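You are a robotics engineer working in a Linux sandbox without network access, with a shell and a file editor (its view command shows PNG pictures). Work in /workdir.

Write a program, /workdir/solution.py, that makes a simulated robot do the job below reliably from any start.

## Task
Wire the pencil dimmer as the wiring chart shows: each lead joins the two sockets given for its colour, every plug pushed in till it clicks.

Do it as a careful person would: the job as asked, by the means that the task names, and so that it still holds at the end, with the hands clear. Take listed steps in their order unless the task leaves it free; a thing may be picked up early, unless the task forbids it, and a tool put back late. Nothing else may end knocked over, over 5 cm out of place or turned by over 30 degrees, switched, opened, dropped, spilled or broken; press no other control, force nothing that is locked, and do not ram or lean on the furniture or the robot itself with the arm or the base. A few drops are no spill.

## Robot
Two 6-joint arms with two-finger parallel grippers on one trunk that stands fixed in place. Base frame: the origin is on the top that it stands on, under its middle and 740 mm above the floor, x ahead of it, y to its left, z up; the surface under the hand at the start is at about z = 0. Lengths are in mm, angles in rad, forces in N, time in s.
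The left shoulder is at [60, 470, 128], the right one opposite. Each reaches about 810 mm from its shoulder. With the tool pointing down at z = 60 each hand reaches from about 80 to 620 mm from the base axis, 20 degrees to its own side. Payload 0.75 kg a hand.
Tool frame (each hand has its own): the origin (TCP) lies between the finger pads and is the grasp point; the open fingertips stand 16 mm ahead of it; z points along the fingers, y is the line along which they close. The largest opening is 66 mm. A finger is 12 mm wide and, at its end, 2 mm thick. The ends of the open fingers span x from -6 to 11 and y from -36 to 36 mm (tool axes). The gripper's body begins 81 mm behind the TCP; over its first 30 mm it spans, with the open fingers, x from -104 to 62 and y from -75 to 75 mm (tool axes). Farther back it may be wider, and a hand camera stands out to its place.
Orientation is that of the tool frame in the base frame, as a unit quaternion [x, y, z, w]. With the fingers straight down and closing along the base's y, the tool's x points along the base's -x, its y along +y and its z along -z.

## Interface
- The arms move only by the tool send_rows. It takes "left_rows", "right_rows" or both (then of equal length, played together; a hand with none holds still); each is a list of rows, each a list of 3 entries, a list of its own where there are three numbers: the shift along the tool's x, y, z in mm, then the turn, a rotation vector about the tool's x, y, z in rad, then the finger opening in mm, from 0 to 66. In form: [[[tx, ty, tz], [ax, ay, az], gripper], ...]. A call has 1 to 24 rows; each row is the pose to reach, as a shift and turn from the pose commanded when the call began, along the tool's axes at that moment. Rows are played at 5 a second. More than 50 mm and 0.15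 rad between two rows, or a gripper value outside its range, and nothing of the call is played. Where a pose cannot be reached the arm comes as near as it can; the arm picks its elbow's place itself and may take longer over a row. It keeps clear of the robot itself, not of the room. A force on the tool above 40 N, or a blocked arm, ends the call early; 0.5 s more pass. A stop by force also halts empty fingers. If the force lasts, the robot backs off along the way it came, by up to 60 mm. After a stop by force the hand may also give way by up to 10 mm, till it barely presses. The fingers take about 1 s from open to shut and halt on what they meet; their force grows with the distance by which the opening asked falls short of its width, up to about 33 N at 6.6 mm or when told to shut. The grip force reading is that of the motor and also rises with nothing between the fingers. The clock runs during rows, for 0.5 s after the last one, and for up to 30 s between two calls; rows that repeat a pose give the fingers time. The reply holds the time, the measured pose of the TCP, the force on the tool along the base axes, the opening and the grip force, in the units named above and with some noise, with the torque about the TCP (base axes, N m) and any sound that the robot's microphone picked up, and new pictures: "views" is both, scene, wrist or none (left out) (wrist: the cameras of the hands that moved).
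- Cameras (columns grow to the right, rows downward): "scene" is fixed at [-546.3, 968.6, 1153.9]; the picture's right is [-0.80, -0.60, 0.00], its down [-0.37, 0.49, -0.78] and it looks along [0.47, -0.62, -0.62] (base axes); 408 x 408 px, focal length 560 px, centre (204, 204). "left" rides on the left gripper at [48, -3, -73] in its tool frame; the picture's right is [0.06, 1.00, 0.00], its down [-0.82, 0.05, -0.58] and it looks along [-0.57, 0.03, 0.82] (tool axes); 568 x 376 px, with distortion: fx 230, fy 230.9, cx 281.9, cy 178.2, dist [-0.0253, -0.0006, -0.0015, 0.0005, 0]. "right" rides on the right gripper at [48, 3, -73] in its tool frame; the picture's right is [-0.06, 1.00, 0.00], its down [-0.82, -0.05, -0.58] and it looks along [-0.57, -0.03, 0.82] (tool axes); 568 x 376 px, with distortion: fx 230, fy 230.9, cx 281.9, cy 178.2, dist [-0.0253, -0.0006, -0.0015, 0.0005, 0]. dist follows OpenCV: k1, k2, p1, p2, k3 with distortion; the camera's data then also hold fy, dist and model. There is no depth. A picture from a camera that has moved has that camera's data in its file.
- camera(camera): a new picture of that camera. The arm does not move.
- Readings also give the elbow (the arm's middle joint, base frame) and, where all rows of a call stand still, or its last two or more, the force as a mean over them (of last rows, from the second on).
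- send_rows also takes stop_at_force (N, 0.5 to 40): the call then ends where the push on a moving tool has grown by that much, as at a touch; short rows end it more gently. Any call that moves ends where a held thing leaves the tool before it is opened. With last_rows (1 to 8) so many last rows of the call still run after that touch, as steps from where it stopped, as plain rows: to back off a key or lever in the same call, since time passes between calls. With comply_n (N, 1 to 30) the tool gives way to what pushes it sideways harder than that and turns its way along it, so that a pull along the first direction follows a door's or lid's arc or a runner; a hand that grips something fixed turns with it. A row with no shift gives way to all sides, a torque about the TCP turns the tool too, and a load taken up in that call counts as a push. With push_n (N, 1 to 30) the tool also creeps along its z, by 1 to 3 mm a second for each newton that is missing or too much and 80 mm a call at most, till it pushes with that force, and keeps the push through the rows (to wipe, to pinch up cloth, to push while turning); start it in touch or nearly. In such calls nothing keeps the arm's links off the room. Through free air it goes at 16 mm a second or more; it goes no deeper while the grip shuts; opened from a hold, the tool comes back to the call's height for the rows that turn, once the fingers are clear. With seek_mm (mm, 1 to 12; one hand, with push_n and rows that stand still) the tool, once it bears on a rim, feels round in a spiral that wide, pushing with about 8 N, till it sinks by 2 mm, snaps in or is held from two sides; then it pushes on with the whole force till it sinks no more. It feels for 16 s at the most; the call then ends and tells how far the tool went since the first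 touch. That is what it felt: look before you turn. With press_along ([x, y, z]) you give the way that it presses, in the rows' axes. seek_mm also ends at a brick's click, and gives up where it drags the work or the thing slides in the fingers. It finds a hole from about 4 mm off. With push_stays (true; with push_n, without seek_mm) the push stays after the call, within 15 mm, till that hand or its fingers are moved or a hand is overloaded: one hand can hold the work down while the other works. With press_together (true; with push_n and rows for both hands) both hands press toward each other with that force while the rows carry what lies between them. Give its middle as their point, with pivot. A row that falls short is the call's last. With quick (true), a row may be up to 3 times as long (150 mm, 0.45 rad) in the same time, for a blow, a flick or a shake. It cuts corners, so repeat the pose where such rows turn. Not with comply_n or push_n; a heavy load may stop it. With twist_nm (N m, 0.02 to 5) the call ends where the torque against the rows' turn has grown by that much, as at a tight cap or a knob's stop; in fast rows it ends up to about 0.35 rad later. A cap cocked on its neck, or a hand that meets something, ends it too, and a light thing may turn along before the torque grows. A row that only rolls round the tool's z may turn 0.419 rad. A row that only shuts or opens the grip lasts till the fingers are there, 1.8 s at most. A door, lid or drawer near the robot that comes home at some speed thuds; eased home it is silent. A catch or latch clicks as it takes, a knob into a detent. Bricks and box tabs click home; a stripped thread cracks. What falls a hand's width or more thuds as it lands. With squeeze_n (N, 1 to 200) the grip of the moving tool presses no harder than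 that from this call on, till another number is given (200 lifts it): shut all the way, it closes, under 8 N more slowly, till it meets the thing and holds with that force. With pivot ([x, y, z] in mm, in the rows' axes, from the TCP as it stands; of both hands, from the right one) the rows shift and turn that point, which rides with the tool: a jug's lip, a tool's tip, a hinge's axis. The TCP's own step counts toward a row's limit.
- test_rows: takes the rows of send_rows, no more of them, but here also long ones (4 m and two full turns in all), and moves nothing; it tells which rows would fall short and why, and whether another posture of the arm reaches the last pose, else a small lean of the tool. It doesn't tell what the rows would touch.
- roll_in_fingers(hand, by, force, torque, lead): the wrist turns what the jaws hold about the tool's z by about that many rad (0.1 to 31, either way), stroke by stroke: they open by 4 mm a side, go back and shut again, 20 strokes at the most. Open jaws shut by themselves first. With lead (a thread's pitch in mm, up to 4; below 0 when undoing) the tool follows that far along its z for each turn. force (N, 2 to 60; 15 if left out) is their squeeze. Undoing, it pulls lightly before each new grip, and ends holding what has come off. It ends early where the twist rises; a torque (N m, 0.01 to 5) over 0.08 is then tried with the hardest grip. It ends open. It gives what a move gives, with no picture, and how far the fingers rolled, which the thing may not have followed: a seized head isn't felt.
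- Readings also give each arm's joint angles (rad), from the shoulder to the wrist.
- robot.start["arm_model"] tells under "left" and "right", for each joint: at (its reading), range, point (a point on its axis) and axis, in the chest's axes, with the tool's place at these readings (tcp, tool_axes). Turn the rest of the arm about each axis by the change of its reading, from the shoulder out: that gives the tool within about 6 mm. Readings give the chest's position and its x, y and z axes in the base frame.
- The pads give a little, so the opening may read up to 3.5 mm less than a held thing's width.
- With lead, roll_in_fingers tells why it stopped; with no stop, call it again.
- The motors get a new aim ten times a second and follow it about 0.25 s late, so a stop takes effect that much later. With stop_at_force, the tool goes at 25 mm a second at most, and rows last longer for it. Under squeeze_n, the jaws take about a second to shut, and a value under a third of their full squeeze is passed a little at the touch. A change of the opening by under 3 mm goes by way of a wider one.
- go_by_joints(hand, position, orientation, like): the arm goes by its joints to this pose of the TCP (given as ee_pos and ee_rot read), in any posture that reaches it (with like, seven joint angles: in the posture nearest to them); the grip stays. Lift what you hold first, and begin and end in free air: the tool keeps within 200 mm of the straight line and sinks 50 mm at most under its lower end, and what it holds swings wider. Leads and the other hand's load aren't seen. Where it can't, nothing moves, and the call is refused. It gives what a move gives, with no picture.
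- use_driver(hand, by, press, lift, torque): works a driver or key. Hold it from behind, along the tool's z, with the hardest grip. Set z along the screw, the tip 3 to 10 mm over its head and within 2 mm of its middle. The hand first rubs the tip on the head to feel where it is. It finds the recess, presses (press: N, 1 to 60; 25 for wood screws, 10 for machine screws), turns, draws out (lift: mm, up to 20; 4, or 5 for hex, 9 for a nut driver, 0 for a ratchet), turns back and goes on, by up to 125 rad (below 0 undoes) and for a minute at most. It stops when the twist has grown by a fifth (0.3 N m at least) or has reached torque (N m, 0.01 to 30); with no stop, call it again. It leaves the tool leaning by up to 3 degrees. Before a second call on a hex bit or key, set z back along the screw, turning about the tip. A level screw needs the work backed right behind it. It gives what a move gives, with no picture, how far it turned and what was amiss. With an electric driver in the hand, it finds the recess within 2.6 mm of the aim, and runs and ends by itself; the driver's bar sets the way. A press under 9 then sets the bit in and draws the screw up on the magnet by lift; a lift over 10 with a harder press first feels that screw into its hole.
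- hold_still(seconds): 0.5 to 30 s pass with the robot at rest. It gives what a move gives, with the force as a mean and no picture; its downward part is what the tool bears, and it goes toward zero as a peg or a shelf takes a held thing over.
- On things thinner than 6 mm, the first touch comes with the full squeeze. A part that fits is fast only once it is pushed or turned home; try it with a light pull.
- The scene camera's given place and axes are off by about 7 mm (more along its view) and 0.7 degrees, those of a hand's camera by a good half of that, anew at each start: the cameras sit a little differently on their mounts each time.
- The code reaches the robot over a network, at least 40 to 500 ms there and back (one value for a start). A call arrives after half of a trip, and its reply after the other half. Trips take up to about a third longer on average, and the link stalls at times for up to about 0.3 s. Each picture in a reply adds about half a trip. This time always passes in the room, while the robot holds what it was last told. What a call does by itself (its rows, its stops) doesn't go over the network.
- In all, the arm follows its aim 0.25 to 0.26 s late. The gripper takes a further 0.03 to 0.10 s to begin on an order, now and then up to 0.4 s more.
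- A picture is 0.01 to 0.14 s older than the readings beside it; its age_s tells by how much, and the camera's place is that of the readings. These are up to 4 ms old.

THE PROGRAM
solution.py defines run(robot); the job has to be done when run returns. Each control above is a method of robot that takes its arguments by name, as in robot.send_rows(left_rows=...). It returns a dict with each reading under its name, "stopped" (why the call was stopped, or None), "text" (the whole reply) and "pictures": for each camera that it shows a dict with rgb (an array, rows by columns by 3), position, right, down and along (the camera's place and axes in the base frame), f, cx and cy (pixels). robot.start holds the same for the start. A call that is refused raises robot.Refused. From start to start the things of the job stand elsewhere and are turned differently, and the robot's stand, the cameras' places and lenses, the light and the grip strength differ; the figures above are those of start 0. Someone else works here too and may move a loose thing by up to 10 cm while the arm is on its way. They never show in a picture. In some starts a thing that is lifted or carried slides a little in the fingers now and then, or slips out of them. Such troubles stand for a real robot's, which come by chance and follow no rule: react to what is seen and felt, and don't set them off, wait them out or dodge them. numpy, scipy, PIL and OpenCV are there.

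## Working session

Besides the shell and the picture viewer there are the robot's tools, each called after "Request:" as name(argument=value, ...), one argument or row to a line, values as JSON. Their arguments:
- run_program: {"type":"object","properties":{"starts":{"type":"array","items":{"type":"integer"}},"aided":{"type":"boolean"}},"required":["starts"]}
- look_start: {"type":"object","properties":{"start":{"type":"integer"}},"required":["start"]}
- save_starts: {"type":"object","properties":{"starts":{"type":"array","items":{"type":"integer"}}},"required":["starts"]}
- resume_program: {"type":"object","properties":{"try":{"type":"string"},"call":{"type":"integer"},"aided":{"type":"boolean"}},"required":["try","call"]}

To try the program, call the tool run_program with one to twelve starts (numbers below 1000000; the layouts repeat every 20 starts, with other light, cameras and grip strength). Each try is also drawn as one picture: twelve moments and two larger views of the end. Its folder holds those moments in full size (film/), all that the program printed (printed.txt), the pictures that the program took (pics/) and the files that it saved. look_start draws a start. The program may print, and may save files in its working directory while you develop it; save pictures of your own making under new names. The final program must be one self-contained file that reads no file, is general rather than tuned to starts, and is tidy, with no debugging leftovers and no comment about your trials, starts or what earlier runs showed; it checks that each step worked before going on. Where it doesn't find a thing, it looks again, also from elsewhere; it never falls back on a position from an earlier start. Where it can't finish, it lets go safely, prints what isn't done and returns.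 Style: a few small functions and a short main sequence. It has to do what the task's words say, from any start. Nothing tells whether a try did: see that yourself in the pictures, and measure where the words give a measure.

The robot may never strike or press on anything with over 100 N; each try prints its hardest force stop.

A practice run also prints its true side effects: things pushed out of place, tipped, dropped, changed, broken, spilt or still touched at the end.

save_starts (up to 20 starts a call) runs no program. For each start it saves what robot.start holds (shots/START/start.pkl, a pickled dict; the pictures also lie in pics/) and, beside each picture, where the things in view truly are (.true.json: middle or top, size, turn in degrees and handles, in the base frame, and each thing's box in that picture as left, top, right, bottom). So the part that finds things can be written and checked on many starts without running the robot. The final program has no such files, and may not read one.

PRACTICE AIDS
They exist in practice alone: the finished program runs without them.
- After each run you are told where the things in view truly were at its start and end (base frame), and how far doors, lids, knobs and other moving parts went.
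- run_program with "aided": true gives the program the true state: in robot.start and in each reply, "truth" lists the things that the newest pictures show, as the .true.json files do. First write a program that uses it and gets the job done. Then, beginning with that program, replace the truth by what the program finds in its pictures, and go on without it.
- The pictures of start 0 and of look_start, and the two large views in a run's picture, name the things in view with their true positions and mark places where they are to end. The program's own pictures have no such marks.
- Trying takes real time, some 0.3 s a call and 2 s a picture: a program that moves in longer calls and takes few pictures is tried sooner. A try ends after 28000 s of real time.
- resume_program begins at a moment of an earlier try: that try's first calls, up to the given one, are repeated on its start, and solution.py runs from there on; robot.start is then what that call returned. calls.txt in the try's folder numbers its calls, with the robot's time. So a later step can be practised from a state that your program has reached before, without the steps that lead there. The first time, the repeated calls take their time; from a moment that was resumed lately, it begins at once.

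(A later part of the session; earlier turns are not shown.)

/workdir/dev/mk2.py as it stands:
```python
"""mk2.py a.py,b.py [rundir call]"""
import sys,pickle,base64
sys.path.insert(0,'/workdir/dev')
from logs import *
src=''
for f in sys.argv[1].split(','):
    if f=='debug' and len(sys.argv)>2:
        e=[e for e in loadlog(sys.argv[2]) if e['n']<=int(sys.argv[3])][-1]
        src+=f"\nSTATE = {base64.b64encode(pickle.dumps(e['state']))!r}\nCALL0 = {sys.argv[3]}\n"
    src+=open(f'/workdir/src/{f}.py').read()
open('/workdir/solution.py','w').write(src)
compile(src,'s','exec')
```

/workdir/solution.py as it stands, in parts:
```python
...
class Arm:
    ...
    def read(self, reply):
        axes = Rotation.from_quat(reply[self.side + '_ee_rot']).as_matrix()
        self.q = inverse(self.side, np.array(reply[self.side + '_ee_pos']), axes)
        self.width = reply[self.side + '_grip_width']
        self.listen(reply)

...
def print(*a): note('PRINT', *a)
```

```bash
cd /workdir && cat src/c_job.py
```

```text
# ---------------------------------------------------------------- grips

# What a hand holds: a plug's middle and axis in the hand's axes, or one of these.
BY_WIRE, ASKEW = 'by its wire', 'askew'
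WIRE_HOLD, THINNEST = 65., .25
LIKELY, PLAIN = .65, .85
SEEMS_NEARER = .5  # blur makes a held plug look this much nearer to the camera than it is


def serves(arm, socket):
    return arm.sign * SOCKETS[socket, 1] > 0


def grip_angle(axis):
    return np.degrees(np.arctan2(axis[0], axis[2]))


def usable(held):
    """Whether a plug can go into a socket as it is held."""
    return isinstance(held, tuple) and 30 < grip_angle(held[1]) < 61 and -4 < held[0] @ held[1] < 15


def grasp_axes(axis, below, angle):
    """Hand axes with the fingers at an angle (degrees) to a plug, the camera on the side `below`."""
    below, angle = unit(below - axis * (below @ axis)), np.radians(angle)
    x, z = np.sin(angle) * axis + np.cos(angle) * below, np.cos(angle) * axis - np.sin(angle) * below
    return np.column_stack([x, np.cross(z, x), z])


def shut_on(arm, middle, axis):
    arm.grip(0)
    if not 8 < arm.width < 14:
        raise Setback('the fingers have missed the plug')
    place, axes = arm.hand()
    arm.held = (middle - place) @ axes * [1, 0, 1], unit(axis @ axes * [1, 0, 1])


def socket_pose(arm, socket, held, heading):
    """The pose of a hand in which the plug that it holds stands upright with its tip on a socket."""
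    middle, axis = held
    axes = arm.leaning(heading, grip_angle(axis))
    return SOCKETS[socket] - axes @ (middle + TO_TIP * axis), axes


def measure_grip(arm, colour, place, axes):
    """Looks at the held plug on the way down to a socket. The pictures tell its middle well, its lean only roughly."""
    views = []
    for height in (75, 50, 25):
        arm.go(place + height * UP, axes)
        views.append(arm.look())
    for view in views:
        view.place, view.axes = views[-1].place, views[-1].axes
    (place, axes), (middle, axis) = arm.hand(), arm.held
    middle, seen_axis, score = find_plug(views, colour, place + axes @ middle, 10, axes @ axis, .05)
    middle, seen_axis = (middle - place) @ axes, seen_axis @ axes
    axis = unit(axis + seen_axis) if np.linalg.norm(seen_axis - axis) < .17 else seen_axis
    arm.held = (middle, axis) if score > PLAIN else ASKEW


def touch(arm, spot, axes):
    """Sets the pin down and presses lightly. Returns where it first touched and whether it sank in."""
    for height in (14, 8, 5, 3, 2.5, 2, 1.5):
        arm.nudge(spot + height * UP, axes, touching=height == 14)
        if height <= 3 and np.linalg.norm((arm.hand()[0] - spot)[:2]) < .9:
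            break
    arm.nudge(spot - 1.5 * UP, axes, touching=True)
    first = now = arm.hand()[0]
    for force in (4, 7, 7):
        arm.press(np.r_[spot[:2], now[2] - 1.5], axes, force)
        now = arm.hand()[0]
        if now[2] < first[2] - 4:
            return now, True
    return first, False


def enter(arm, colour, socket, heading):
    """Feels for the hole, each time where it is then most likely, and returns the pose in which the pin went in."""
    place, axes = socket_pose(arm, socket, arm.held, heading)
    forth, aside = np.mgrid[-7:7.1:.25, -5:5.1:.25].reshape(2, -1, 1)
    offsets = (forth - SEEMS_NEARER) * np.cross(axes[:, 1], UP) + aside * axes[:, 1]
    odds = 1 / (6 + forth ** 2 + 3 * aside ** 2).ravel()
    for _ in range(9):
        measure_grip(arm, colour, place, axes)
        if not usable(arm.held) or abs(axes[:, 2] @ UP + arm.held[1][2]) > .08:
            raise Setback('the plug has shifted in the fingers')
        place, axes = socket_pose(arm, socket, arm.held, heading)
        reached, sank = touch(arm, place + offsets[odds.argmax()], axes)
        if sank:
            return np.r_[reached[:2], place[2]], axes
        odds *= np.clip(np.linalg.norm((place + offsets - reached)[:, :2], axis=1) / 1.9, .5, 1) ** 3
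    arm.held = ASKEW
    raise Setback('the pin does not find the hole')


def push_home(arm, place, axes):
    """Pushes until the plug jumps home with a click. One that binds is let go for a moment, so that it can straighten."""
    for forces in ((5, 9, 12, 15), (9, 13, 17), (9, 13, 17, 21)):
        for force in forces:
            height = arm.hand()[0][2]
            arm.press(place - PIN_LENGTH * UP, axes, force)
            if CLICK_IN in arm.heard and (height - arm.hand()[0][2] > 1.8 or force >= 17):
                return
        if arm.hand()[0][2] > place[2] - 9:
            break
        swing({arm: arm.q})
        arm.grip(18)
        arm.grip(0)
        place = np.r_[arm.hand()[0][:2], place[2]]
        if arm.width < 8:
            break
    if CLICK_IN not in arm.heard:
        pull_out(arm, place, axes)
        raise Setback('the plug does not click')


def hold_panel(arm, y):
    """Presses the panel down with shut fingers between the rows of sockets."""
    arm.opening, axes = 0, arm.leaning(60, 22)
    arm.go_near(np.array([0, y, 130]), axes)
    arm.look()
    for z in (50, 12, 3):
        arm.nudge(np.array([0, y, z]), axes, touching=True)
    arm.press(arm.hand()[0] - 2 * UP, axes, 12)


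def pull_out(arm, place, axes):
    """Draws a plug from its socket; the pop that this makes is not taken for a mishap."""
    heard = set(arm.heard)
    for force in (5, 10, 14, 18, 22, 26):
        arm.press(place - 5 * UP, axes, -force)
        if arm.hand()[0][2] > place[2] - 7:
            break
    arm.go(place + 25 * UP, axes)
    arm.heard = heard


def leave(arm):
    """Takes the load off a seated plug and lets go of it."""
    arm.held = None
    swing({arm: arm.q})
    arm.release()
    arm.rise()


# ---------------------------------------------------------------- the job

class Job:
    """One hand lifts a lead by a plug, the other takes the end that hangs down, then the plugs go in one by one."""

    def __init__(self, robot):
        self.seated = {}  # the colour in each socket whose plug has clicked
        self.arms = Arm(robot, 'left', self.seated), Arm(robot, 'right', self.seated)
        self.arms[1].other, self.arms[0].other = self.arms
        self.survey = []  # views of the lying leads
        self.tried = []  # places where no plug could be picked up
        self.setbacks = 0  # since the last step that worked
        self.latest = None  # the arm that last took hold of the lead

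    @property
    def hanging_place(self):
        return np.array([-110, -self.arms[1].model[PANEL_PLACE][1], 330])

    @property
    def least_score(self):
        """How well a plug has to be seen; less will do after setbacks."""
        return LIKELY * .9 ** min(self.setbacks, 3)

    def calibrate(self):
        for arm in self.arms:
            arm.other.park()
            arm.calibrate()
        arm.park()

    def read_wiring(self):
        for (x, z, tilt), arm in itertools.product(((20, 190, 62), (60, 190, 52), (20, 220, 52)), self.arms):
            arm.go_near(np.array([x, 100, z]), arm.leaning(20, tilt))
            wiring = read_chart(arm.look())
            arm.park()
            if wiring:
                return wiring
        raise Setback('the chart cannot be read')

    def look_around(self):
        views = []
        for arm in self.arms:
            for x, y, tilt in ((40, 250, 5), (-10, 150, 10), (-65, 260, 5), (-100, 140, 5), (-130, 260, -5), (-160, 150, -10)):
                arm.go_near(np.array([x, arm.sign * y, 175]), arm.leaning(0, tilt))
                views.append(arm.look())
            arm.park()
        return views

    def look_at(self, arm, target, heading, tilt, distance=85):
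        place, axes = target - distance * arm.leaning(heading, tilt + 10)[:, 2], arm.leaning(heading, tilt)
        while clearance(arm, place, axes, self.seated) < 30 and place[2] < 150:
            place = place + 10 * UP
        arm.go_near(place, axes)
        return arm.look()

    def plan_pick(self, middle, axis, sockets):
        """Merit, arm, place and axes of the best grip on a lying plug; a flat grip can go into a socket as it is."""
        plans = []
        for arm, angle, flip in itertools.product(self.arms, (48, 54, 75, 90, 110), (1, -1)):
            axes = grasp_axes(axis, UP, angle) * [flip, flip, 1]
            place = middle - 3 * axis
            place[2] = max(place[2] - 4, floor_under(place) + 4.5)
            ease = min(clearance(arm, place, axes, self.seated), 7, 50 * min(slack(arm.joints(place + z * UP, axes)) for z in (0, 90)))
            flat = angle < 60 and flip == 1 and any(serves(arm, s) for s in sockets)
            plans.append((ease + 2 * flat - abs(angle - (48 if flat else 90)) / 50 + arm.sign * middle[1] / 500, arm, place, axes))
        return max(plans, key=lambda plan: plan[0])

    def choose_plug(self, colour, sockets):
        """Middle and axis of the plug by which a lying lead is best picked up."""
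        self.survey = self.survey or self.look_around()
        plugs = []
        for _ in range(3):
            shun = self.tried + [plug[0] for plug in plugs]
            plugs.append(find_plug(self.survey, colour, np.array([-60, 0, -8]), [212, 440, 24], np.zeros(3), [1, 1, .25], shun))
        best = max(plug[2] for plug in plugs)
        middle, axis, score = max(plugs, key=lambda p: self.plan_pick(*p[:2], sockets)[0] + 40 * min(p[2], .88 * best) - p[0][0] / 100)
        if score < .2:
            self.tried = []
            raise Setback('no plug is in sight')
        self.tried = [*self.tried[-1:], middle]
        return middle, axis

    def pick_up(self, colour, sockets):
        middle, axis = self.choose_plug(colour, sockets)
        arm = self.plan_pick(middle, axis, sockets)[1]
        arm.go_near(np.r_[min(middle[0], 20), middle[1], 150], arm.leaning(80, 20))
        views = [self.look_at(arm, middle, heading, 15) for heading in (80, -20)]
        middle, axis, score = find_plug(views, colour, middle, 24, np.zeros(3), [1, 1, .3])
        merit, chosen, place, axes = self.plan_pick(middle, axis, sockets)
        if score < self.least_score or merit < -3:
            raise Setback('no plug can be gripped there')
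        if chosen is not arm:
            arm.rise()
            arm.park()
            arm = chosen
        arm.opening = NARROW
        arm.go_near(np.r_[min(place[0], 20), place[1], 130], axes)
        arm.go(place + 45 * UP, axes)
        if find_plug([arm.look()], colour, middle, 3, axis, .05)[2] < self.least_score:
            raise Setback('the plug has moved')
        for height in (22, 10, 3, 0):
            arm.nudge(place + height * UP, axes, touching=height < 5)
        shut_on(arm, middle, axis)
        self.tried, self.latest = [], arm

    def hang(self, arm):
        """Lifts a lead clear, turned anew after each setback; returns where its free end should be, and how far off."""
        arm.other.rise()
        arm.other.park()
        arm.rise()
        x, y, z = arm.hand()[0]
        if z < 280:
            arm.go_near(np.array([min(x, 30), y, 320]), arm.leaning(70, 48))
        arm.go_near(self.hanging_place, arm.leaning(50 + 35 * (self.setbacks % 3), 48))
        return arm.hand()[0] + [25, 0, -230], 80

    def present(self, arm, socket):
        """Holds the plug that hangs from the gripped wire out to the other hand; returns the same as hang."""
        arm.other.park()
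        heading = 90 + 18 * (self.setbacks % 3)
        arm.go_near(np.array([-100, SOCKETS[socket, 1] + 50 * arm.sign, 160]), arm.leaning(heading, 66))
        return arm.hand()[0] - WIRE_HOLD * UP, 35

    def sight(self, arm, colour, guess, doubt):
        """Two views of a hanging plug, its middle and its axis, once it has been seen at the same place twice."""
        arm.opening = WIDE
        views, last, raised = [], None, False
        for heading in (50, 90, 45, 95, 55, 100, 40, 80, 45, 85):
            target, distance = (guess, 55 + 1.25 * doubt) if last is None else (last, 90)
            views.append(self.look_at(arm, target, heading, 46, distance))
            if len(views) < 2:
                continue
            middle, axis, score = find_plug(views[-2:], colour, guess, doubt * np.array([1, 1, .75]), -UP, .4)
            if score < self.least_score or last is None or np.linalg.norm(middle - last) > 4:
                last = middle if score > self.least_score + .2 - .03 * len(views) else None
            elif middle[2] < 78 and not raised:
                arm.other.rise(arm.other.hand()[0][2] + 100 - middle[2])
                views, last, raised = [], None, True
            else:
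                return views[-2:], middle, axis
        raise Setback('no plug hangs there')

    def take_end(self, arm, colour, guess, doubt, by_wire=False):
        """Takes the end that hangs down. A kinked wire is first taken by its plug, to be drawn straight."""
        views, middle, axis = self.sight(arm, colour, guess, doubt)
        if by_wire and (axis[2] < -.95 or arm is self.latest):
            self.take_wire(arm, colour, views, middle + WIRE_HOLD * UP)
        else:
            self.take_plug(arm, colour, views, middle, axis)
        self.latest = arm

    def take_plug(self, arm, colour, views, middle, axis):
        """Grips a hanging plug in the way in which it can go into a socket."""
        def merit(axes):
            ease = min(slack(arm.joints(middle - way * axes[:, 2], axes)) for way in (0, 40))
            turn = np.linalg.norm(rotation_vector(axes.T @ arm.leaning(50, 52)))
            return min(clearance(arm, middle, axes, self.seated), hand_gap(middle, axes, arm.other) - 8, 60 * ease, 15) - 10 * turn

        axes = max((grasp_axes(axis, -arm.leaning(heading, 90)[:, 2], 52) for heading in range(-40, 141, 10)), key=merit)
        if hand_gap(middle, axes, arm.other) < 13 or clearance(arm, middle, axes, self.seated) < 0:
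            raise Setback('there is no room to grip the plug')
        back = np.cross(axes[:, 1], axis)
        arm.opening = HALF_OPEN
        arm.go(middle + 30 * back - 5 * axis, axes)
        middle, axis, _ = find_plug(views + [arm.look()], colour, middle, 4, axis, .05)
        axes = grasp_axes(axis, back, 52)
        for way in (14, 3, 0):
            arm.nudge(middle - 6 * axis + 5 * axes[:, 2] + way * back, axes)
        shut_on(arm, middle, axis)

    def take_wire(self, arm, colour, views, near):
        """Grips a hanging wire near a place."""
        place = find_wire(views + [self.look_at(arm, near, heading, 60) for heading in (90, 50)], colour, near)
        arm.opening, axes = HALF_OPEN, arm.leaning(50, 72)
        arm.go(place - 30 * axes[:, 2], axes)
        for way in (9, -3, -7):
            arm.nudge(place - way * axes[:, 2], axes)
        arm.grip(0)
        if arm.width < THINNEST:
            raise Setback('the fingers have missed the wire')
        arm.held = BY_WIRE

    def move_both(self, poses):
        """Moves both hands together; one that is up high first steps aside."""
        for arm in self.arms:
            if arm.hand()[0][2] > 280:
                arm.go(self.hanging_place + [0, 130 * arm.sign, -90], arm.leaning(45, 48))
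        swing({arm: arm.joints(*pose) for arm, pose in poses.items()})

    def let_go(self, arm):
        """Leaves a lead hanging straight from the other hand, or else lays it between the rows of sockets."""
        other = arm.other
        if not other.held:
            tethers = [s for s, colour in self.seated.items() if list(self.seated.values()).count(colour) == 1]
            outward = min([250, *(195 + arm.sign * SOCKETS[tethers, 1])])
            arm.rise()
            for height in (120, 58):
                arm.go_near(np.array([0, arm.sign * outward, height]), arm.leaning(50, 48))
        elif arm.held is not BY_WIRE:
            self.move_both({a: (self.hanging_place + [0, 85 * a.sign, -140], a.leaning(50, 50)) for a in self.arms})
            self.move_both({other: (self.hanging_place, other.leaning(50, 48)),
                            arm: (self.hanging_place + [10, 50 * arm.sign, -205], arm.leaning(50, 65))})
            if usable(arm.held):
                arm.go_near(other.hand()[0] + [0, 10 * arm.sign, -260], arm.leaning(50, grip_angle(arm.held[1])))
        arm.release()

    def roomiest_heading(self, arm, socket, held):
        def merit(heading):
            place, axes = socket_pose(arm, socket, held, heading)
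            ease = min(slack(arm.joints(place + z * UP, axes)) for z in (-PIN_LENGTH, 60))
            return min(clearance(arm, place - PIN_LENGTH * UP, axes, self.seated.keys() - {socket}), 13, 50 * ease) - abs(heading - 30) / 25
        return max(range(0, 91, 5), key=merit)

    def insert(self, arm, colour, socket):
        other, heading = arm.other, self.roomiest_heading(arm, socket, arm.held)
        place, axes = socket_pose(arm, socket, arm.held, heading)
        self.move_both({arm: (place + 85 * UP, axes), other: (SOCKETS[socket] + [-10, 130 * other.sign, 150], other.leaning(60, 50))})
        arm.heard.discard(CLICK_IN)
        push_home(arm, *enter(arm, colour, socket, heading))
        self.seated[socket] = colour
        leave(arm)

    def grip_seated(self, socket):
        """Grips the plug in a socket; returns the arm and the pose in which it would have the plug's tip on the socket."""
        arm = next(a for a in self.arms if serves(a, socket))
        axis = np.array([np.sin(.87), 0, np.cos(.87)])
        held = 6 * axis - 4 * UP, axis
        place, axes = socket_pose(arm, socket, held, self.roomiest_heading(arm, socket, held))
        for a in self.arms:
            a.rise()
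        arm.other.park()
        arm.opening = NARROW
        for height in (80, 0):
            arm.go(place - 40 * axes[:, 2] + height * UP, axes)
            arm.look()
        for way in (25, 10, 2, 0):
            arm.nudge(place - PIN_LENGTH * UP - way * axes[:, 2], axes)
        shut_on(arm, SOCKETS[socket] + (TO_TIP - PIN_LENGTH) * UP, -UP)
        return arm, place, axes

    def unplug(self, socket):
        """Takes a lead by its seated plug again, so that the loose end can be hung up."""
        arm, place, axes = self.grip_seated(socket)
        del self.seated[socket]
        hold_panel(arm.other, -arm.sign * max(150 - abs(SOCKETS[socket, 1]), 60))
        pull_out(arm, place, axes)
        self.latest = arm

    def step(self, colour, sockets):
        """Does the next thing that a lead needs, going by what the hands hold."""
        if not self.grips_hold():
            raise Setback('the lead has slipped')
        empty = [s for s in sockets if s not in self.seated]
        holders = [arm for arm in self.arms if arm.held]
        ready = {arm: s for s in empty for arm in holders if serves(arm, s) and usable(arm.held)}
        spare = [arm for arm in holders if arm not in ready and (arm.held is not BY_WIRE or len(holders) > len(empty))]
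        if not holders and len(empty) == 2:
            self.pick_up(colour, sockets)
        elif not holders:
            self.unplug(*self.seated.keys() & sockets)
        elif len(holders) < len(empty):
            by_wire = ready and all(serves(holders[0], s) for s in sockets)
            self.take_end(holders[0].other, colour, *self.hang(holders[0]), by_wire)
        elif spare:
            self.let_go(min(spare, key=lambda arm: arm is self.latest))
        elif ready:
            self.insert(*[(arm, colour, s) for arm, s in ready.items()][0])
        else:
            self.take_end(holders[0].other, colour, *self.present(holders[0], empty[0]))

    def grips_hold(self):
        """Updates what the hands hold from how far they are open; False if one has lost its lead."""
        lost = [arm for arm in self.arms if arm.held and arm.width < THINNEST]
        for arm in self.arms:
            arm.held = None if arm in lost else ASKEW if isinstance(arm.held, tuple) and arm.width < 8 else arm.held
        return not lost

    def recover(self):
        """Backs off after a setback, which may have moved the leads or the panel."""
        self.survey = []
        self.grips_hold()
        for arm in self.arms:
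            arm.wary = True
            for action in ([arm.rise, arm.settle, arm.look] if arm.held else [arm.release, arm.rise, arm.settle, arm.park]):
                with contextlib.suppress(Setback):
                    action()

    def clear_hands(self):
        for arm in self.arms:
            with contextlib.suppress(Setback):
                if arm.held:
                    self.let_go(arm)
                arm.rise()
                arm.park()

    def wire(self, colour, sockets):
        """Works on a lead until both plugs are seated; after many setbacks in a row it is laid down and picked up afresh."""
        for _ in range(30):
            try:
                self.step(colour, sockets)
                self.setbacks = 0
            except Setback as setback:
                print(f'{colour} lead: {setback}')
                self.setbacks += 1
                self.recover()
                if self.setbacks % 6 == 0:
                    self.clear_hands()
            if self.seated.keys() >= set(sockets):
                break
        self.clear_hands()

    def secure(self):
        """After a plug was heard to come loose: forgets those that have left their sockets and presses the others home."""
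        views = self.look_around()
        for arm in self.arms:
            arm.heard.clear()
        for socket, colour in list(self.seated.items()):
            if find_plug(views, colour, SOCKETS[socket] + 12 * UP, 2, -UP, .03)[2] < .4:
                del self.seated[socket]
        for socket in list(self.seated):
            try:
                arm, place, axes = self.grip_seated(socket)
                for force in (8, 13, 17):
                    arm.press(place - PIN_LENGTH * UP, axes, force)
                leave(arm)
            except Setback:
                self.recover()

    def missing(self, wiring):
        """The colours that are still to be wired, in a handy order."""
        return sorted((c for c in wiring if not self.seated.keys() >= set(wiring[c])), key=lambda c: awkwardness(wiring[c]))


def awkwardness(sockets):
    """Back row first, and last the leads at the panel's ends, which the hands have to pass over."""
    x, y, _ = SOCKETS[sockets].mean(0)
    return abs(y) > 100, -x, y


def run(robot):
    job = Job(robot)
    try:
        job.calibrate()
        wiring = job.read_wiring()
        for _ in range(3):
            for colour in job.missing(wiring):
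                job.wire(colour, wiring[colour])
            if any(POP_OUT in arm.heard for arm in job.arms):
                job.secure()
        print('Not wired:', ', '.join(job.missing(wiring)) or 'nothing')
    except Setback as setback:
        job.clear_hands()
        print(f'Not done, as {setback}. Sockets with a plug:', sorted(socket + 1 for socket in job.seated))
```

```bash
cd /workdir && python3 dev/mk2.py a_arm,b_see,c_job && wc solution.py && (python3 -m pyflakes solution.py 2>&1 | head); python3 - <<'E'
import ast,re,collections
s=open('/workdir/solution.py').read()
t=ast.parse(s)
names=set()
for n in ast.walk(t):
    if isinstance(n,(ast.FunctionDef,ast.ClassDef)): names.add(n.name)
    if isinstance(n,ast.Name) and isinstance(n.ctx,ast.Store): names.add(n.id)
    if isinstance(n,ast.Attribute) and isinstance(n.ctx,ast.Store): names.add(n.attr)
    if isinstance(n,ast.arg): names.add(n.arg)
for n in sorted(names):
    c=len(re.findall(r'\b'+re.escape(n)+r'\b',s))
    if c<2: print('once',n)
print([l for l in s.splitlines() if re.search(r'truth|open\(|pickle|imwrite|start \d|trial|debug',l)])
print(max(len(l) for l in s.splitlines()))
E
diff -r src tmp/src_025 && echo same; cp solution.py tmp/final_v1.py
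```

```text
 1074  6786 52466 solution.py
python3.13: No module named pyflakes
['    trials = [seen] + [seen - a + i for a in seen for i in grid]', '            trials.append((seen - a) * turn + i)', '    gaps = abs(grid[:, None] - np.array(trials)[:, None]) + 99 * (RED_SOCKETS[:, None] != discs[:, 2])', '    scores = np.exp(-(gaps.min(2) / 8) ** 2).sum(1) - abs(trials - seen).mean(1) / 200', '            trials = [model, *(model + np.diag(SPREAD / 1000))]', '            miss, *others = [(self.view(picture, m).pixels(sockets) - pixels).ravel() for m in trials]', '        trials = dice.choice(poses, (3, 600))', '        poses = np.r_[poses, trials[0] + (trials[1] - trials[2]) * dice.random((600, 1)) + step * dice.normal(size=(600, 6))]', '    dots, trials = cv2.blur(ink, (7, 7)) - cv2.blur(ink, (19, 19)), []', '        trials.append((total.max(), ((rows + r) % total.shape[0], (columns + c) % total.shape[1])))', '    pixels = max(trials, key=lambda trial: trial[0])[1]']
143
same
```

```bash
cd /workdir && sed -i 's/\btrials\b/guesses/g; s/\btrial\b/guess/g' src/a_arm.py src/b_see.py && diff -r src tmp/src_025 | grep '^<' ; python3 dev/mk2.py a_arm,b_see,c_job && python3 -c "
import importlib.util
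sp=importlib.util.spec_from_file_location('s','/workdir/solution.py');m=importlib.util.module_from_spec(sp);sp.loader.exec_module(m);print('ok',m.run)" && cp solution.py tmp/final_v1.py
```

```text
<     guesses = [seen] + [seen - a + i for a in seen for i in grid]
<             guesses.append((seen - a) * turn + i)
<     gaps = abs(grid[:, None] - np.array(guesses)[:, None]) + 99 * (RED_SOCKETS[:, None] != discs[:, 2])
<     scores = np.exp(-(gaps.min(2) / 8) ** 2).sum(1) - abs(guesses - seen).mean(1) / 200
<             guesses = [model, *(model + np.diag(SPREAD / 1000))]
<             miss, *others = [(self.view(picture, m).pixels(sockets) - pixels).ravel() for m in guesses]
<         guesses = dice.choice(poses, (3, 600))
<         poses = np.r_[poses, guesses[0] + (guesses[1] - guesses[2]) * dice.random((600, 1)) + step * dice.normal(size=(600, 6))]
<     dots, guesses = cv2.blur(ink, (7, 7)) - cv2.blur(ink, (19, 19)), []
<         guesses.append((total.max(), ((rows + r) % total.shape[0], (columns + c) % total.shape[1])))
<     pixels = max(guesses, key=lambda guess: guess[0])[1]
ok <function run at 0x7efe86b4aa20>
```

Request:
run_program(
  starts=[300,301,302,307,313,316,317,319,338,343,354,366],
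)

```text
start 300: the program ran to its end; ended at 852 s after 572 calls; force stops 0; side effects: none; picture: runs/026_start300/film.png
truly, at the start (base frame, mm): red patch lead middle [237.0, 240.0, 15.0]; red banana plug middle [216.0, 146.0, 18.0], turned 178.0 degrees; red banana plug middle [258.0, 146.0, 18.0], turned 178.0 degrees; yellow patch lead middle [237.0, -430.0, 15.0]; yellow banana plug middle [216.0, -336.0, 18.0], turned 178.0 degrees; yellow banana plug middle [258.0, -336.0, 18.0], turned 178.0 degrees; green patch lead middle [335.0, 240.0, 15.0]; green banana plug middle [314.0, 146.0, 18.0], turned 178.0 degrees; green banana plug middle [356.0, 146.0, 18.0], turned 178.0 degrees; blue patch lead middle [335.0, -430.0, 15.0]; blue banana plug middle [314.0, -336.0, 18.0], turned 178.0 degrees; blue banana plug middle [356.0, -336.0, 18.0], turned 178.0 degrees; orange patch lead middle [433.0, 240.0, 15.0]; orange banana plug middle [412.0, 146.0, 18.0], turned 178.0 degrees; orange banana plug middle [454.0, 146.0, 18.0], turned 178.0 degrees; black patch lead middle [433.0, -430.0, 15.0]
truly, at the end (base frame, mm): red patch lead middle [372.0, 65.0, 76.0]; red banana plug middle [302.0, 56.0, 46.0], turned 136.0 degrees; red banana plug middle [366.0, 56.0, 46.0], turned -172.0 degrees; yellow patch lead middle [345.0, -73.0, 85.0]; yellow banana plug middle [302.0, -4.0, 46.0], turned 147.0 degrees; yellow banana plug middle [302.0, -124.0, 46.0], turned 0.0 degrees; green patch lead middle [324.0, -131.0, 65.0]; green banana plug middle [302.0, -64.0, 46.0], turned 90.0 degrees; green banana plug middle [302.0, -184.0, 46.0], turned 0.0 degrees; blue patch lead middle [371.0, -254.0, 74.0]; blue banana plug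 middle [303.0, -244.0, 46.0], turned 11.0 degrees; blue banana plug middle [366.0, -244.0, 46.0], turned -30.0 degrees; orange patch lead middle [404.0, -121.0, 65.0]; orange banana plug middle [366.0, -64.0, 46.0], turned 149.0 degrees; orange banana plug middle [366.0, -184.0, 46.0], turned -11.0 degrees; black patch lead middle [402.0, -73.0, 68.0]
Not wired: nothing

start 301: the program ran to its end; ended at 767 s after 547 calls; force stops 0; side effects: none; picture: runs/026_start301/film.png
truly, at the start (base frame, mm): red patch lead middle [231.0, 239.0, 15.0]; red banana plug middle [210.0, 146.0, 18.0], turned 178.0 degrees; red banana plug middle [252.0, 146.0, 18.0], turned 178.0 degrees; yellow patch lead middle [229.0, -430.0, 15.0]; yellow banana plug middle [209.0, -337.0, 18.0], turned 178.0 degrees; yellow banana plug middle [251.0, -337.0, 18.0], turned 178.0 degrees; green patch lead middle [329.0, 239.0, 15.0]; green banana plug middle [308.0, 146.0, 18.0], turned 178.0 degrees; green banana plug middle [350.0, 146.0, 18.0], turned 178.0 degrees; blue patch lead middle [327.0, -430.0, 15.0]; blue banana plug middle [307.0, -337.0, 18.0], turned 178.0 degrees; blue banana plug middle [349.0, -337.0, 18.0], turned 178.0 degrees; orange patch lead middle [427.0, 239.0, 15.0]; orange banana plug middle [406.0, 146.0, 18.0], turned 178.0 degrees; orange banana plug middle [448.0, 146.0, 18.0], turned 178.0 degrees; black patch lead middle [425.0, -430.0, 15.0]
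truly, at the end (base frame, mm): red patch lead middle [362.0, 49.0, 79.0]; red banana plug middle [297.0, 54.0, 46.0], turned 135.0 degrees; red banana plug middle [361.0, 54.0, 46.0], turned -175.0 degrees; yellow patch lead middle [337.0, -77.0, 86.0]; yellow banana plug middle [296.0, -6.0, 46.0], turned 145.0 degrees; yellow banana plug middle [296.0, -126.0, 46.0], turned 0.0 degrees; green patch lead middle [323.0, -124.0, 68.0]; green banana plug middle [296.0, -66.0, 46.0], turned 179.0 degrees; green banana plug middle [295.0, -186.0, 46.0], turned -10.0 degrees; blue patch lead middle [358.0, -245.0, 78.0]; blue banana plug middle [295.0, -246.0, 46.0], turned 9.0 degrees; blue banana plug middle [359.0, -246.0, 46.0], turned 2.0 degrees; orange patch lead middle [397.0, -123.0, 66.0]; orange banana plug middle [360.0, -66.0, 46.0], turned 149.0 degrees; orange banana plug middle [359.0, -186.0, 46.0], turned -12.0 degrees; black patch lead middle [386.0, -90.0, 82.0]
Not wired: nothing

start 302: the program ran to its end; ended at 791 s after 553 calls; force stops 0; side effects: none; picture: runs/026_start302/film.png
truly, at the start (base frame, mm): red patch lead middle [237.0, 240.0, 15.0]; red banana plug middle [216.0, 147.0, 18.0], turned 178.0 degrees; red banana plug middle [258.0, 147.0, 18.0], turned 178.0 degrees; yellow patch lead middle [237.0, -429.0, 15.0]; yellow banana plug middle [216.0, -336.0, 18.0], turned 178.0 degrees; yellow banana plug middle [258.0, -336.0, 18.0], turned 178.0 degrees; green patch lead middle [335.0, 240.0, 15.0]; green banana plug middle [314.0, 147.0, 18.0], turned 178.0 degrees; green banana plug middle [356.0, 147.0, 18.0], turned 178.0 degrees; blue patch lead middle [335.0, -430.0, 15.0]; blue banana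 plug middle [314.0, -336.0, 18.0], turned 178.0 degrees; blue banana plug middle [356.0, -336.0, 18.0], turned 178.0 degrees; orange patch lead middle [433.0, 240.0, 15.0]; orange banana plug middle [412.0, 147.0, 18.0], turned 178.0 degrees; orange banana plug middle [454.0, 147.0, 18.0], turned 178.0 degrees; black patch lead middle [433.0, -429.0, 15.0]
truly, at the end (base frame, mm): red patch lead middle [373.0, 66.0, 77.0]; red banana plug middle [303.0, 55.0, 46.0], turned 135.0 degrees; red banana plug middle [367.0, 55.0, 46.0], turned -159.0 degrees; yellow patch lead middle [344.0, -75.0, 86.0]; yellow banana plug middle [303.0, -5.0, 46.0], turned 145.0 degrees; yellow banana plug middle [303.0, -125.0, 46.0], turned 0.0 degrees; green patch lead middle [330.0, -123.0, 68.0]; green banana plug middle [303.0, -65.0, 46.0], turned 180.0 degrees; green banana plug middle [303.0, -185.0, 46.0], turned -11.0 degrees; blue patch lead middle [370.0, -260.0, 78.0]; blue banana plug middle [303.0, -245.0, 46.0], turned 9.0 degrees; blue banana plug middle [367.0, -245.0, 46.0], turned -44.0 degrees; orange patch lead middle [404.0, -122.0, 66.0]; orange banana plug middle [367.0, -65.0, 46.0], turned 149.0 degrees; orange banana plug middle [367.0, -185.0, 46.0], turned -10.0 degrees; black patch lead middle [393.0, -89.0, 82.0]
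Not wired: nothing

start 307: the program ran to its end; ended at 1109 s after 722 calls; force stops 0; side effects: none; picture: runs/026_start307/film.png
truly, at the start (base frame, mm): red patch lead middle [229.0, 235.0, 15.0]; red banana plug middle [208.0, 142.0, 18.0], turned 178.0 degrees; red banana plug middle [250.0, 142.0, 18.0], turned 178.0 degrees; yellow patch lead middle [229.0, -434.0, 15.0]; yellow banana plug middle [208.0, -341.0, 18.0], turned 178.0 degrees; yellow banana plug middle [250.0, -341.0, 18.0], turned 178.0 degrees; green patch lead middle [327.0, 235.0, 15.0]; green banana plug middle [306.0, 142.0, 18.0], turned 178.0 degrees; green banana plug middle [348.0, 142.0, 18.0], turned 178.0 degrees; blue patch lead middle [327.0, -434.0, 15.0]; blue banana plug middle [306.0, -341.0, 18.0], turned 178.0 degrees; blue banana plug middle [348.0, -341.0, 18.0], turned 178.0 degrees; orange patch lead middle [425.0, 235.0, 15.0]; orange banana plug middle [404.0, 142.0, 18.0], turned 178.0 degrees; orange banana plug middle [446.0, 142.0, 18.0], turned 178.0 degrees; black patch lead middle [425.0, -434.0, 15.0]
truly, at the end (base frame, mm): red patch lead middle [366.0, 42.0, 84.0]; red banana plug middle [294.0, 50.0, 46.0], turned 133.0 degrees; red banana plug middle [358.0, 50.0, 46.0], turned 156.0 degrees; yellow patch lead middle [338.0, -71.0, 72.0]; yellow banana plug middle [294.0, -10.0, 46.0], turned 150.0 degrees; yellow banana plug middle [294.0, -130.0, 46.0], turned 0.0 degrees; green patch lead middle [326.0, -130.0, 68.0]; green banana plug middle [294.0, -70.0, 46.0], turned -179.0 degrees; green banana plug middle [294.0, -190.0, 46.0], turned -14.0 degrees; blue patch lead middle [363.0, -250.0, 79.0]; blue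 banana plug middle [294.0, -250.0, 46.0], turned 15.0 degrees; blue banana plug middle [358.0, -250.0, 46.0], turned -121.0 degrees; orange patch lead middle [395.0, -123.0, 64.0]; orange banana plug middle [358.0, -70.0, 46.0], turned 150.0 degrees; orange banana plug middle [358.0, -190.0, 47.0], turned -12.0 degrees; black patch lead middle [387.0, -89.0, 74.0]
blue lead: the plug has shifted in the fingers
Not wired: nothing

start 313: the program ran to its end; ended at 899 s after 558 calls; force stops 0; side effects: none; picture: runs/026_start313/film.png
truly, at the start (base frame, mm): red patch lead middle [237.0, 240.0, 15.0]; red banana plug middle [216.0, 146.0, 18.0], turned 178.0 degrees; red banana plug middle [258.0, 146.0, 18.0], turned 178.0 degrees; yellow patch lead middle [237.0, -430.0, 15.0]; yellow banana plug middle [216.0, -336.0, 18.0], turned 178.0 degrees; yellow banana plug middle [258.0, -336.0, 18.0], turned 178.0 degrees; green patch lead middle [335.0, 240.0, 15.0]; green banana plug middle [314.0, 146.0, 18.0], turned 178.0 degrees; green banana plug middle [356.0, 146.0, 18.0], turned 178.0 degrees; blue patch lead middle [335.0, -430.0, 15.0]; blue banana plug middle [314.0, -336.0, 18.0], turned 178.0 degrees; blue banana plug middle [356.0, -336.0, 18.0], turned 178.0 degrees; orange patch lead middle [433.0, 240.0, 15.0]; orange banana plug middle [412.0, 146.0, 18.0], turned 178.0 degrees; orange banana plug middle [454.0, 146.0, 18.0], turned 178.0 degrees; black patch lead middle [433.0, -430.0, 15.0]
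truly, at the end (base frame, mm): red patch lead middle [368.0, 46.0, 79.0]; red banana plug middle [303.0, 55.0, 46.0], turned 135.0 degrees; red banana plug middle [366.0, 56.0, 46.0], turned 159.0 degrees; yellow patch lead middle [345.0, -74.0, 85.0]; yellow banana plug middle [303.0, -5.0, 46.0], turned 148.0 degrees; yellow banana plug middle [303.0, -125.0, 46.0], turned 0.0 degrees; green patch lead middle [331.0, -123.0, 68.0]; green banana plug middle [303.0, -65.0, 46.0], turned 180.0 degrees; green banana plug middle [303.0, -185.0, 46.0], turned -12.0 degrees; blue patch lead middle [364.0, -245.0, 77.0]; blue banana plug middle [303.0, -245.0, 46.0], turned 10.0 degrees; blue banana plug middle [367.0, -245.0, 46.0], turned -30.0 degrees; orange patch lead middle [404.0, -122.0, 65.0]; orange banana plug middle [367.0, -65.0, 46.0], turned 149.0 degrees; orange banana plug middle [367.0, -185.0, 46.0], turned -13.0 degrees; black patch lead middle [403.0, -73.0, 68.0]
Not wired: nothing

start 316: the program ran to its end; ended at 1004 s after 569 calls; force stops 0; side effects: none; picture: runs/026_start316/film.png
truly, at the start (base frame, mm): red patch lead middle [237.0, 240.0, 15.0]; red banana plug middle [216.0, 146.0, 18.0], turned 178.0 degrees; red banana plug middle [258.0, 146.0, 18.0], turned 178.0 degrees; yellow patch lead middle [237.0, -430.0, 15.0]; yellow banana plug middle [216.0, -336.0, 18.0], turned 178.0 degrees; yellow banana plug middle [258.0, -336.0, 18.0], turned 178.0 degrees; green patch lead middle [335.0, 240.0, 15.0]; green banana plug middle [314.0, 146.0, 18.0], turned 178.0 degrees; green banana plug middle [356.0, 146.0, 18.0], turned 178.0 degrees; blue patch lead middle [335.0, -430.0, 15.0]; blue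 banana plug middle [314.0, -336.0, 18.0], turned 178.0 degrees; blue banana plug middle [356.0, -336.0, 18.0], turned 178.0 degrees; orange patch lead middle [433.0, 240.0, 15.0]; orange banana plug middle [412.0, 146.0, 18.0], turned 178.0 degrees; orange banana plug middle [454.0, 146.0, 18.0], turned 178.0 degrees; black patch lead middle [433.0, -430.0, 15.0]
truly, at the end (base frame, mm): red patch lead middle [368.0, 44.0, 76.0]; red banana plug middle [303.0, 55.0, 46.0], turned 134.0 degrees; red banana plug middle [367.0, 55.0, 46.0], turned 159.0 degrees; yellow patch lead middle [345.0, -75.0, 84.0]; yellow banana plug middle [303.0, -6.0, 46.0], turned 146.0 degrees; yellow banana plug middle [302.0, -126.0, 46.0], turned 1.0 degrees; green patch lead middle [330.0, -124.0, 68.0]; green banana plug middle [303.0, -66.0, 46.0], turned -180.0 degrees; green banana plug middle [302.0, -186.0, 47.0], turned -12.0 degrees; blue patch lead middle [371.0, -253.0, 73.0]; blue banana plug middle [302.0, -246.0, 46.0], turned 11.0 degrees; blue banana plug middle [366.0, -246.0, 46.0], turned -14.0 degrees; orange patch lead middle [404.0, -120.0, 64.0]; orange banana plug middle [367.0, -66.0, 46.0], turned 150.0 degrees; orange banana plug middle [366.0, -186.0, 46.0], turned -14.0 degrees; black patch lead middle [396.0, -85.0, 75.0]
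Not wired: nothing

start 317: the program ran to its end; ended at 1200 s after 889 calls; force stops 0; side effects: none; picture: runs/026_start317/film.png
truly, at the start (base frame, mm): red patch lead middle [237.0, 240.0, 15.0]; red banana plug middle [216.0, 146.0, 18.0], turned 178.0 degrees; red banana plug middle [258.0, 146.0, 18.0], turned 178.0 degrees; yellow patch lead middle [237.0, -430.0, 15.0]; yellow banana plug middle [216.0, -336.0, 18.0], turned 178.0 degrees; yellow banana plug middle [258.0, -336.0, 18.0], turned 178.0 degrees; green patch lead middle [335.0, 240.0, 15.0]; green banana plug middle [314.0, 146.0, 18.0], turned 178.0 degrees; green banana plug middle [356.0, 146.0, 18.0], turned 178.0 degrees; blue patch lead middle [335.0, -430.0, 15.0]; blue banana plug middle [314.0, -336.0, 18.0], turned 178.0 degrees; blue banana plug middle [356.0, -336.0, 18.0], turned 178.0 degrees; orange patch lead middle [433.0, 240.0, 15.0]; orange banana plug middle [412.0, 146.0, 18.0], turned 178.0 degrees; orange banana plug middle [454.0, 146.0, 18.0], turned 178.0 degrees; black patch lead middle [433.0, -430.0, 15.0]
truly, at the end (base frame, mm): red patch lead middle [371.0, 68.0, 77.0]; red banana plug middle [367.0, 55.0, 46.0], turned -66.0 degrees; red banana plug middle [303.0, 55.0, 46.0], turned 135.0 degrees; yellow patch lead middle [345.0, -69.0, 73.0]; yellow banana plug middle [303.0, -5.0, 46.0], turned 148.0 degrees; yellow banana plug middle [302.0, -125.0, 46.0], turned 1.0 degrees; green patch lead middle [333.0, -124.0, 69.0]; green banana plug middle [303.0, -65.0, 46.0], turned 180.0 degrees; green banana plug middle [302.0, -185.0, 46.0], turned -13.0 degrees; blue patch lead middle [354.0, -245.0, 77.0]; blue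 banana plug middle [302.0, -245.0, 46.0], turned 21.0 degrees; blue banana plug middle [366.0, -246.0, 48.0], turned 102.0 degrees; orange patch lead middle [404.0, -122.0, 65.0]; orange banana plug middle [367.0, -66.0, 46.0], turned 150.0 degrees; orange banana plug middle [366.0, -186.0, 46.0], turned -13.0 degrees; black patch lead middle [393.0, -90.0, 82.0]
blue lead: the plug has shifted in the fingers
red lead: no wire hangs there
Not wired: nothing

start 319: the program ran to its end; ended at 804 s after 544 calls; force stops 0; side effects: none; picture: runs/026_start319/film.png
truly, at the start (base frame, mm): red patch lead middle [237.0, 190.0, 15.0]; red banana plug middle [216.0, 96.0, 18.0], turned 178.0 degrees; red banana plug middle [258.0, 96.0, 18.0], turned 178.0 degrees; yellow patch lead middle [237.0, -480.0, 15.0]; yellow banana plug middle [216.0, -386.0, 18.0], turned 178.0 degrees; yellow banana plug middle [258.0, -386.0, 18.0], turned 178.0 degrees; green patch lead middle [335.0, 190.0, 15.0]; green banana plug middle [314.0, 96.0, 18.0], turned 178.0 degrees; green banana plug middle [356.0, 96.0, 18.0], turned 178.0 degrees; blue patch lead middle [335.0, -480.0, 15.0]; blue banana plug middle [314.0, -386.0, 18.0], turned 178.0 degrees; blue banana plug middle [356.0, -386.0, 18.0], turned 178.0 degrees; orange patch lead middle [433.0, 190.0, 15.0]; orange banana plug middle [412.0, 96.0, 18.0], turned 178.0 degrees; orange banana plug middle [454.0, 96.0, 18.0], turned 178.0 degrees; black patch lead middle [433.0, -480.0, 15.0]
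truly, at the end (base frame, mm): red patch lead middle [367.0, 0.0, 76.0]; red banana plug middle [303.0, 5.0, 46.0], turned 135.0 degrees; red banana plug middle [367.0, 5.0, 47.0], turned -158.0 degrees; yellow patch lead middle [344.0, -125.0, 86.0]; yellow banana plug middle [303.0, -55.0, 47.0], turned 147.0 degrees; yellow banana plug middle [303.0, -175.0, 46.0], turned -1.0 degrees; green patch lead middle [326.0, -182.0, 65.0]; green banana plug middle [303.0, -115.0, 46.0], turned 95.0 degrees; green banana plug middle [303.0, -235.0, 46.0], turned -18.0 degrees; blue patch lead middle [364.0, -317.0, 76.0]; blue banana plug middle [303.0, -295.0, 46.0], turned 0.0 degrees; blue banana plug middle [367.0, -295.0, 46.0], turned -75.0 degrees; orange patch lead middle [405.0, -172.0, 65.0]; orange banana plug middle [367.0, -115.0, 46.0], turned 149.0 degrees; orange banana plug middle [367.0, -235.0, 46.0], turned -19.0 degrees; black patch lead middle [393.0, -139.0, 81.0]
Not wired: nothing

start 338: the program ran to its end; ended at 810 s after 584 calls; force stops 0; side effects: none; picture: runs/026_start338/film.png
truly, at the start (base frame, mm): red patch lead middle [237.0, 240.0, 15.0]; red banana plug middle [216.0, 147.0, 18.0], turned 178.0 degrees; red banana plug middle [258.0, 147.0, 18.0], turned 178.0 degrees; yellow patch lead middle [237.0, -429.0, 15.0]; yellow banana plug middle [216.0, -336.0, 18.0], turned 178.0 degrees; yellow banana plug middle [258.0, -336.0, 18.0], turned 178.0 degrees; green patch lead middle [335.0, 240.0, 15.0]; green banana plug middle [314.0, 147.0, 18.0], turned 178.0 degrees; green banana plug middle [356.0, 147.0, 18.0], turned 178.0 degrees; blue patch lead middle [335.0, -430.0, 15.0]; blue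 banana plug middle [314.0, -336.0, 18.0], turned 178.0 degrees; blue banana plug middle [356.0, -336.0, 18.0], turned 178.0 degrees; orange patch lead middle [433.0, 240.0, 15.0]; orange banana plug middle [412.0, 147.0, 18.0], turned 178.0 degrees; orange banana plug middle [454.0, 147.0, 18.0], turned 178.0 degrees; black patch lead middle [433.0, -429.0, 15.0]
truly, at the end (base frame, mm): red patch lead middle [370.0, 71.0, 72.0]; red banana plug middle [303.0, 55.0, 46.0], turned 135.0 degrees; red banana plug middle [367.0, 55.0, 46.0], turned -153.0 degrees; yellow patch lead middle [345.0, -74.0, 86.0]; yellow banana plug middle [303.0, -5.0, 46.0], turned 146.0 degrees; yellow banana plug middle [303.0, -125.0, 46.0], turned 0.0 degrees; green patch lead middle [331.0, -124.0, 69.0]; green banana plug middle [303.0, -65.0, 47.0], turned 178.0 degrees; green banana plug middle [303.0, -185.0, 46.0], turned -14.0 degrees; blue patch lead middle [371.0, -259.0, 78.0]; blue banana plug middle [303.0, -245.0, 46.0], turned 9.0 degrees; blue banana plug middle [367.0, -245.0, 46.0], turned -29.0 degrees; orange patch lead middle [405.0, -121.0, 66.0]; orange banana plug middle [367.0, -65.0, 46.0], turned 150.0 degrees; orange banana plug middle [367.0, -185.0, 46.0], turned -13.0 degrees; black patch lead middle [403.0, -75.0, 68.0]
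red lead: the plug has shifted in the fingers
Not wired: nothing

start 343: the program ran to its end; ended at 893 s after 679 calls; force stops 0; side effects: none; picture: runs/026_start343/film.png
truly, at the start (base frame, mm): red patch lead middle [240.0, 239.0, 15.0]; red banana plug middle [217.0, 146.0, 18.0], turned 177.0 degrees; red banana plug middle [259.0, 145.0, 18.0], turned 177.0 degrees; yellow patch lead middle [228.0, -430.0, 15.0]; yellow banana plug middle [209.0, -337.0, 18.0], turned 177.0 degrees; yellow banana plug middle [251.0, -338.0, 18.0], turned 177.0 degrees; green patch lead middle [338.0, 237.0, 15.0]; green banana plug middle [315.0, 144.0, 18.0], turned 177.0 degrees; green banana plug middle [357.0, 144.0, 18.0], turned 177.0 degrees; blue patch lead middle [326.0, -432.0, 15.0]; blue banana plug middle [307.0, -339.0, 18.0], turned 177.0 degrees; blue banana plug middle [349.0, -339.0, 18.0], turned 177.0 degrees; orange patch lead middle [435.0, 235.0, 15.0]; orange banana plug middle [413.0, 143.0, 18.0], turned 177.0 degrees; orange banana plug middle [455.0, 142.0, 18.0], turned 177.0 degrees; black patch lead middle [424.0, -434.0, 15.0]
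truly, at the end (base frame, mm): red patch lead middle [353.0, 42.0, 84.0]; red banana plug middle [302.0, 53.0, 46.0], turned 133.0 degrees; red banana plug middle [366.0, 52.0, 46.0], turned 25.0 degrees; yellow patch lead middle [342.0, -76.0, 85.0]; yellow banana plug middle [301.0, -7.0, 46.0], turned 146.0 degrees; yellow banana plug middle [299.0, -127.0, 46.0], turned 0.0 degrees; green patch lead middle [324.0, -126.0, 62.0]; green banana plug middle [300.0, -67.0, 46.0], turned 180.0 degrees; green banana plug middle [298.0, -187.0, 46.0], turned -6.0 degrees; blue patch lead middle [367.0, -259.0, 79.0]; blue banana plug middle [297.0, -247.0, 46.0], turned 9.0 degrees; blue banana plug middle [361.0, -248.0, 46.0], turned -15.0 degrees; orange patch lead middle [401.0, -125.0, 65.0]; orange banana plug middle [364.0, -68.0, 46.0], turned 149.0 degrees; orange banana plug middle [362.0, -188.0, 46.0], turned -13.0 degrees; black patch lead middle [400.0, -78.0, 68.0]
red lead: the plug has shifted in the fingers
Not wired: nothing

start 354: the program ran to its end; ended at 896 s after 548 calls; force stops 0; side effects: none; picture: runs/026_start354/film.png
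truly, at the start (base frame, mm): red patch lead middle [228.0, 238.0, 15.0]; red banana plug middle [207.0, 145.0, 18.0], turned 178.0 degrees; red banana plug middle [249.0, 145.0, 18.0], turned 178.0 degrees; yellow patch lead middle [226.0, -431.0, 15.0]; yellow banana plug middle [205.0, -338.0, 18.0], turned 178.0 degrees; yellow banana plug middle [247.0, -338.0, 18.0], turned 178.0 degrees; green patch lead middle [326.0, 237.0, 15.0]; green banana plug middle [305.0, 144.0, 18.0], turned 178.0 degrees; green banana plug middle [347.0, 144.0, 18.0], turned 178.0 degrees; blue patch lead middle [324.0, -432.0, 15.0]; blue banana plug middle [303.0, -339.0, 18.0], turned 178.0 degrees; blue banana plug middle [345.0, -339.0, 18.0], turned 178.0 degrees; orange patch lead middle [424.0, 237.0, 15.0]; orange banana plug middle [403.0, 144.0, 18.0], turned 178.0 degrees; orange banana plug middle [445.0, 144.0, 18.0], turned 178.0 degrees; black patch lead middle [422.0, -432.0, 15.0]
truly, at the end (base frame, mm): red patch lead middle [357.0, 47.0, 77.0]; red banana plug middle [293.0, 53.0, 46.0], turned 135.0 degrees; red banana plug middle [357.0, 53.0, 46.0], turned 171.0 degrees; yellow patch lead middle [337.0, -75.0, 85.0]; yellow banana plug middle [293.0, -7.0, 46.0], turned 149.0 degrees; yellow banana plug middle [293.0, -127.0, 46.0], turned -1.0 degrees; green patch lead middle [321.0, -126.0, 68.0]; green banana plug middle [293.0, -67.0, 46.0], turned 179.0 degrees; green banana plug middle [292.0, -187.0, 46.0], turned -13.0 degrees; blue patch lead middle [360.0, -257.0, 75.0]; blue banana plug middle [292.0, -247.0, 46.0], turned 4.0 degrees; blue banana plug middle [356.0, -247.0, 46.0], turned -28.0 degrees; orange patch lead middle [394.0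, -120.0, 65.0]; orange banana plug middle [357.0, -67.0, 46.0], turned 150.0 degrees; orange banana plug middle [357.0, -187.0, 46.0], turned -12.0 degrees; black patch lead middle [387.0, -85.0, 74.0]
Not wired: nothing

start 366: the program ran to its end; ended at 1029 s after 632 calls; force stops 0; side effects: none; picture: runs/026_start366/film.png
truly, at the start (base frame, mm): red patch lead middle [237.0, 190.0, 15.0]; red banana plug middle [216.0, 97.0, 18.0], turned 178.0 degrees; red banana plug middle [258.0, 97.0, 18.0], turned 178.0 degrees; yellow patch lead middle [237.0, -479.0, 15.0]; yellow banana plug middle [216.0, -386.0, 18.0], turned 178.0 degrees; yellow banana plug middle [258.0, -386.0, 18.0], turned 178.0 degrees; green patch lead middle [335.0, 190.0, 15.0]; green banana plug middle [314.0, 97.0, 18.0], turned 178.0 degrees; green banana plug middle [356.0, 97.0, 18.0], turned 178.0 degrees; blue patch lead middle [335.0, -480.0, 15.0]; blue banana plug middle [314.0, -386.0, 18.0], turned 178.0 degrees; blue banana plug middle [356.0, -386.0, 18.0], turned 178.0 degrees; orange patch lead middle [433.0, 190.0, 15.0]; orange banana plug middle [412.0, 97.0, 18.0], turned 178.0 degrees; orange banana plug middle [454.0, 97.0, 18.0], turned 178.0 degrees; black patch lead middle [433.0, -479.0, 15.0]
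truly, at the end (base frame, mm): red patch lead middle [367.0, -1.0, 77.0]; red banana plug middle [302.0, 6.0, 46.0], turned 135.0 degrees; red banana plug middle [366.0, 6.0, 46.0], turned -170.0 degrees; yellow patch lead middle [343.0, -125.0, 85.0]; yellow banana plug middle [302.0, -54.0, 46.0], turned 148.0 degrees; yellow banana plug middle [302.0, -174.0, 46.0], turned 1.0 degrees; green patch lead middle [325.0, -181.0, 65.0]; green banana plug middle [302.0, -114.0, 46.0], turned 97.0 degrees; green banana plug middle [302.0, -234.0, 46.0], turned -17.0 degrees; blue patch lead middle [369.0, -312.0, 80.0]; blue banana plug middle [302.0, -294.0, 46.0], turned -1.0 degrees; blue banana plug middle [366.0, -294.0, 46.0], turned -28.0 degrees; orange patch lead middle [404.0, -171.0, 65.0]; orange banana plug middle [366.0, -114.0, 46.0], turned 150.0 degrees; orange banana plug middle [366.0, -234.0, 46.0], turned -16.0 degrees; black patch lead middle [393.0, -138.0, 81.0]
blue lead: the plug has shifted in the fingers
Not wired: nothing
```

```bash
cd /workdir && ls runs/026_start317 runs/026_start317/film && head -5 runs/026_start317/calls.txt | cut -c1-300 && grep -n -i -E "snap|pop" runs/026_start317/calls.txt | cut -c1-250 | head -40; cat runs/026_start317/printed.txt
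```

```text
runs/026_start317:
calls.txt
film
film.png
pics
printed.txt
solution.py

runs/026_start317/film:
00_0s.png
01_41s.png
02_76s.png
03_127s.png
04_178s.png
05_268s.png
06_417s.png
07_585s.png
08_758s.png
09_885s.png
10_1038s.png
11_1200s.png
1 1.6 s send_rows
2 3.1 s send_rows
3 3.7 s camera
4 6.6 s send_rows
5 7.2 s camera
blue lead: the plug has shifted in the fingers
red lead: no wire hangs there
Not wired: nothing
```

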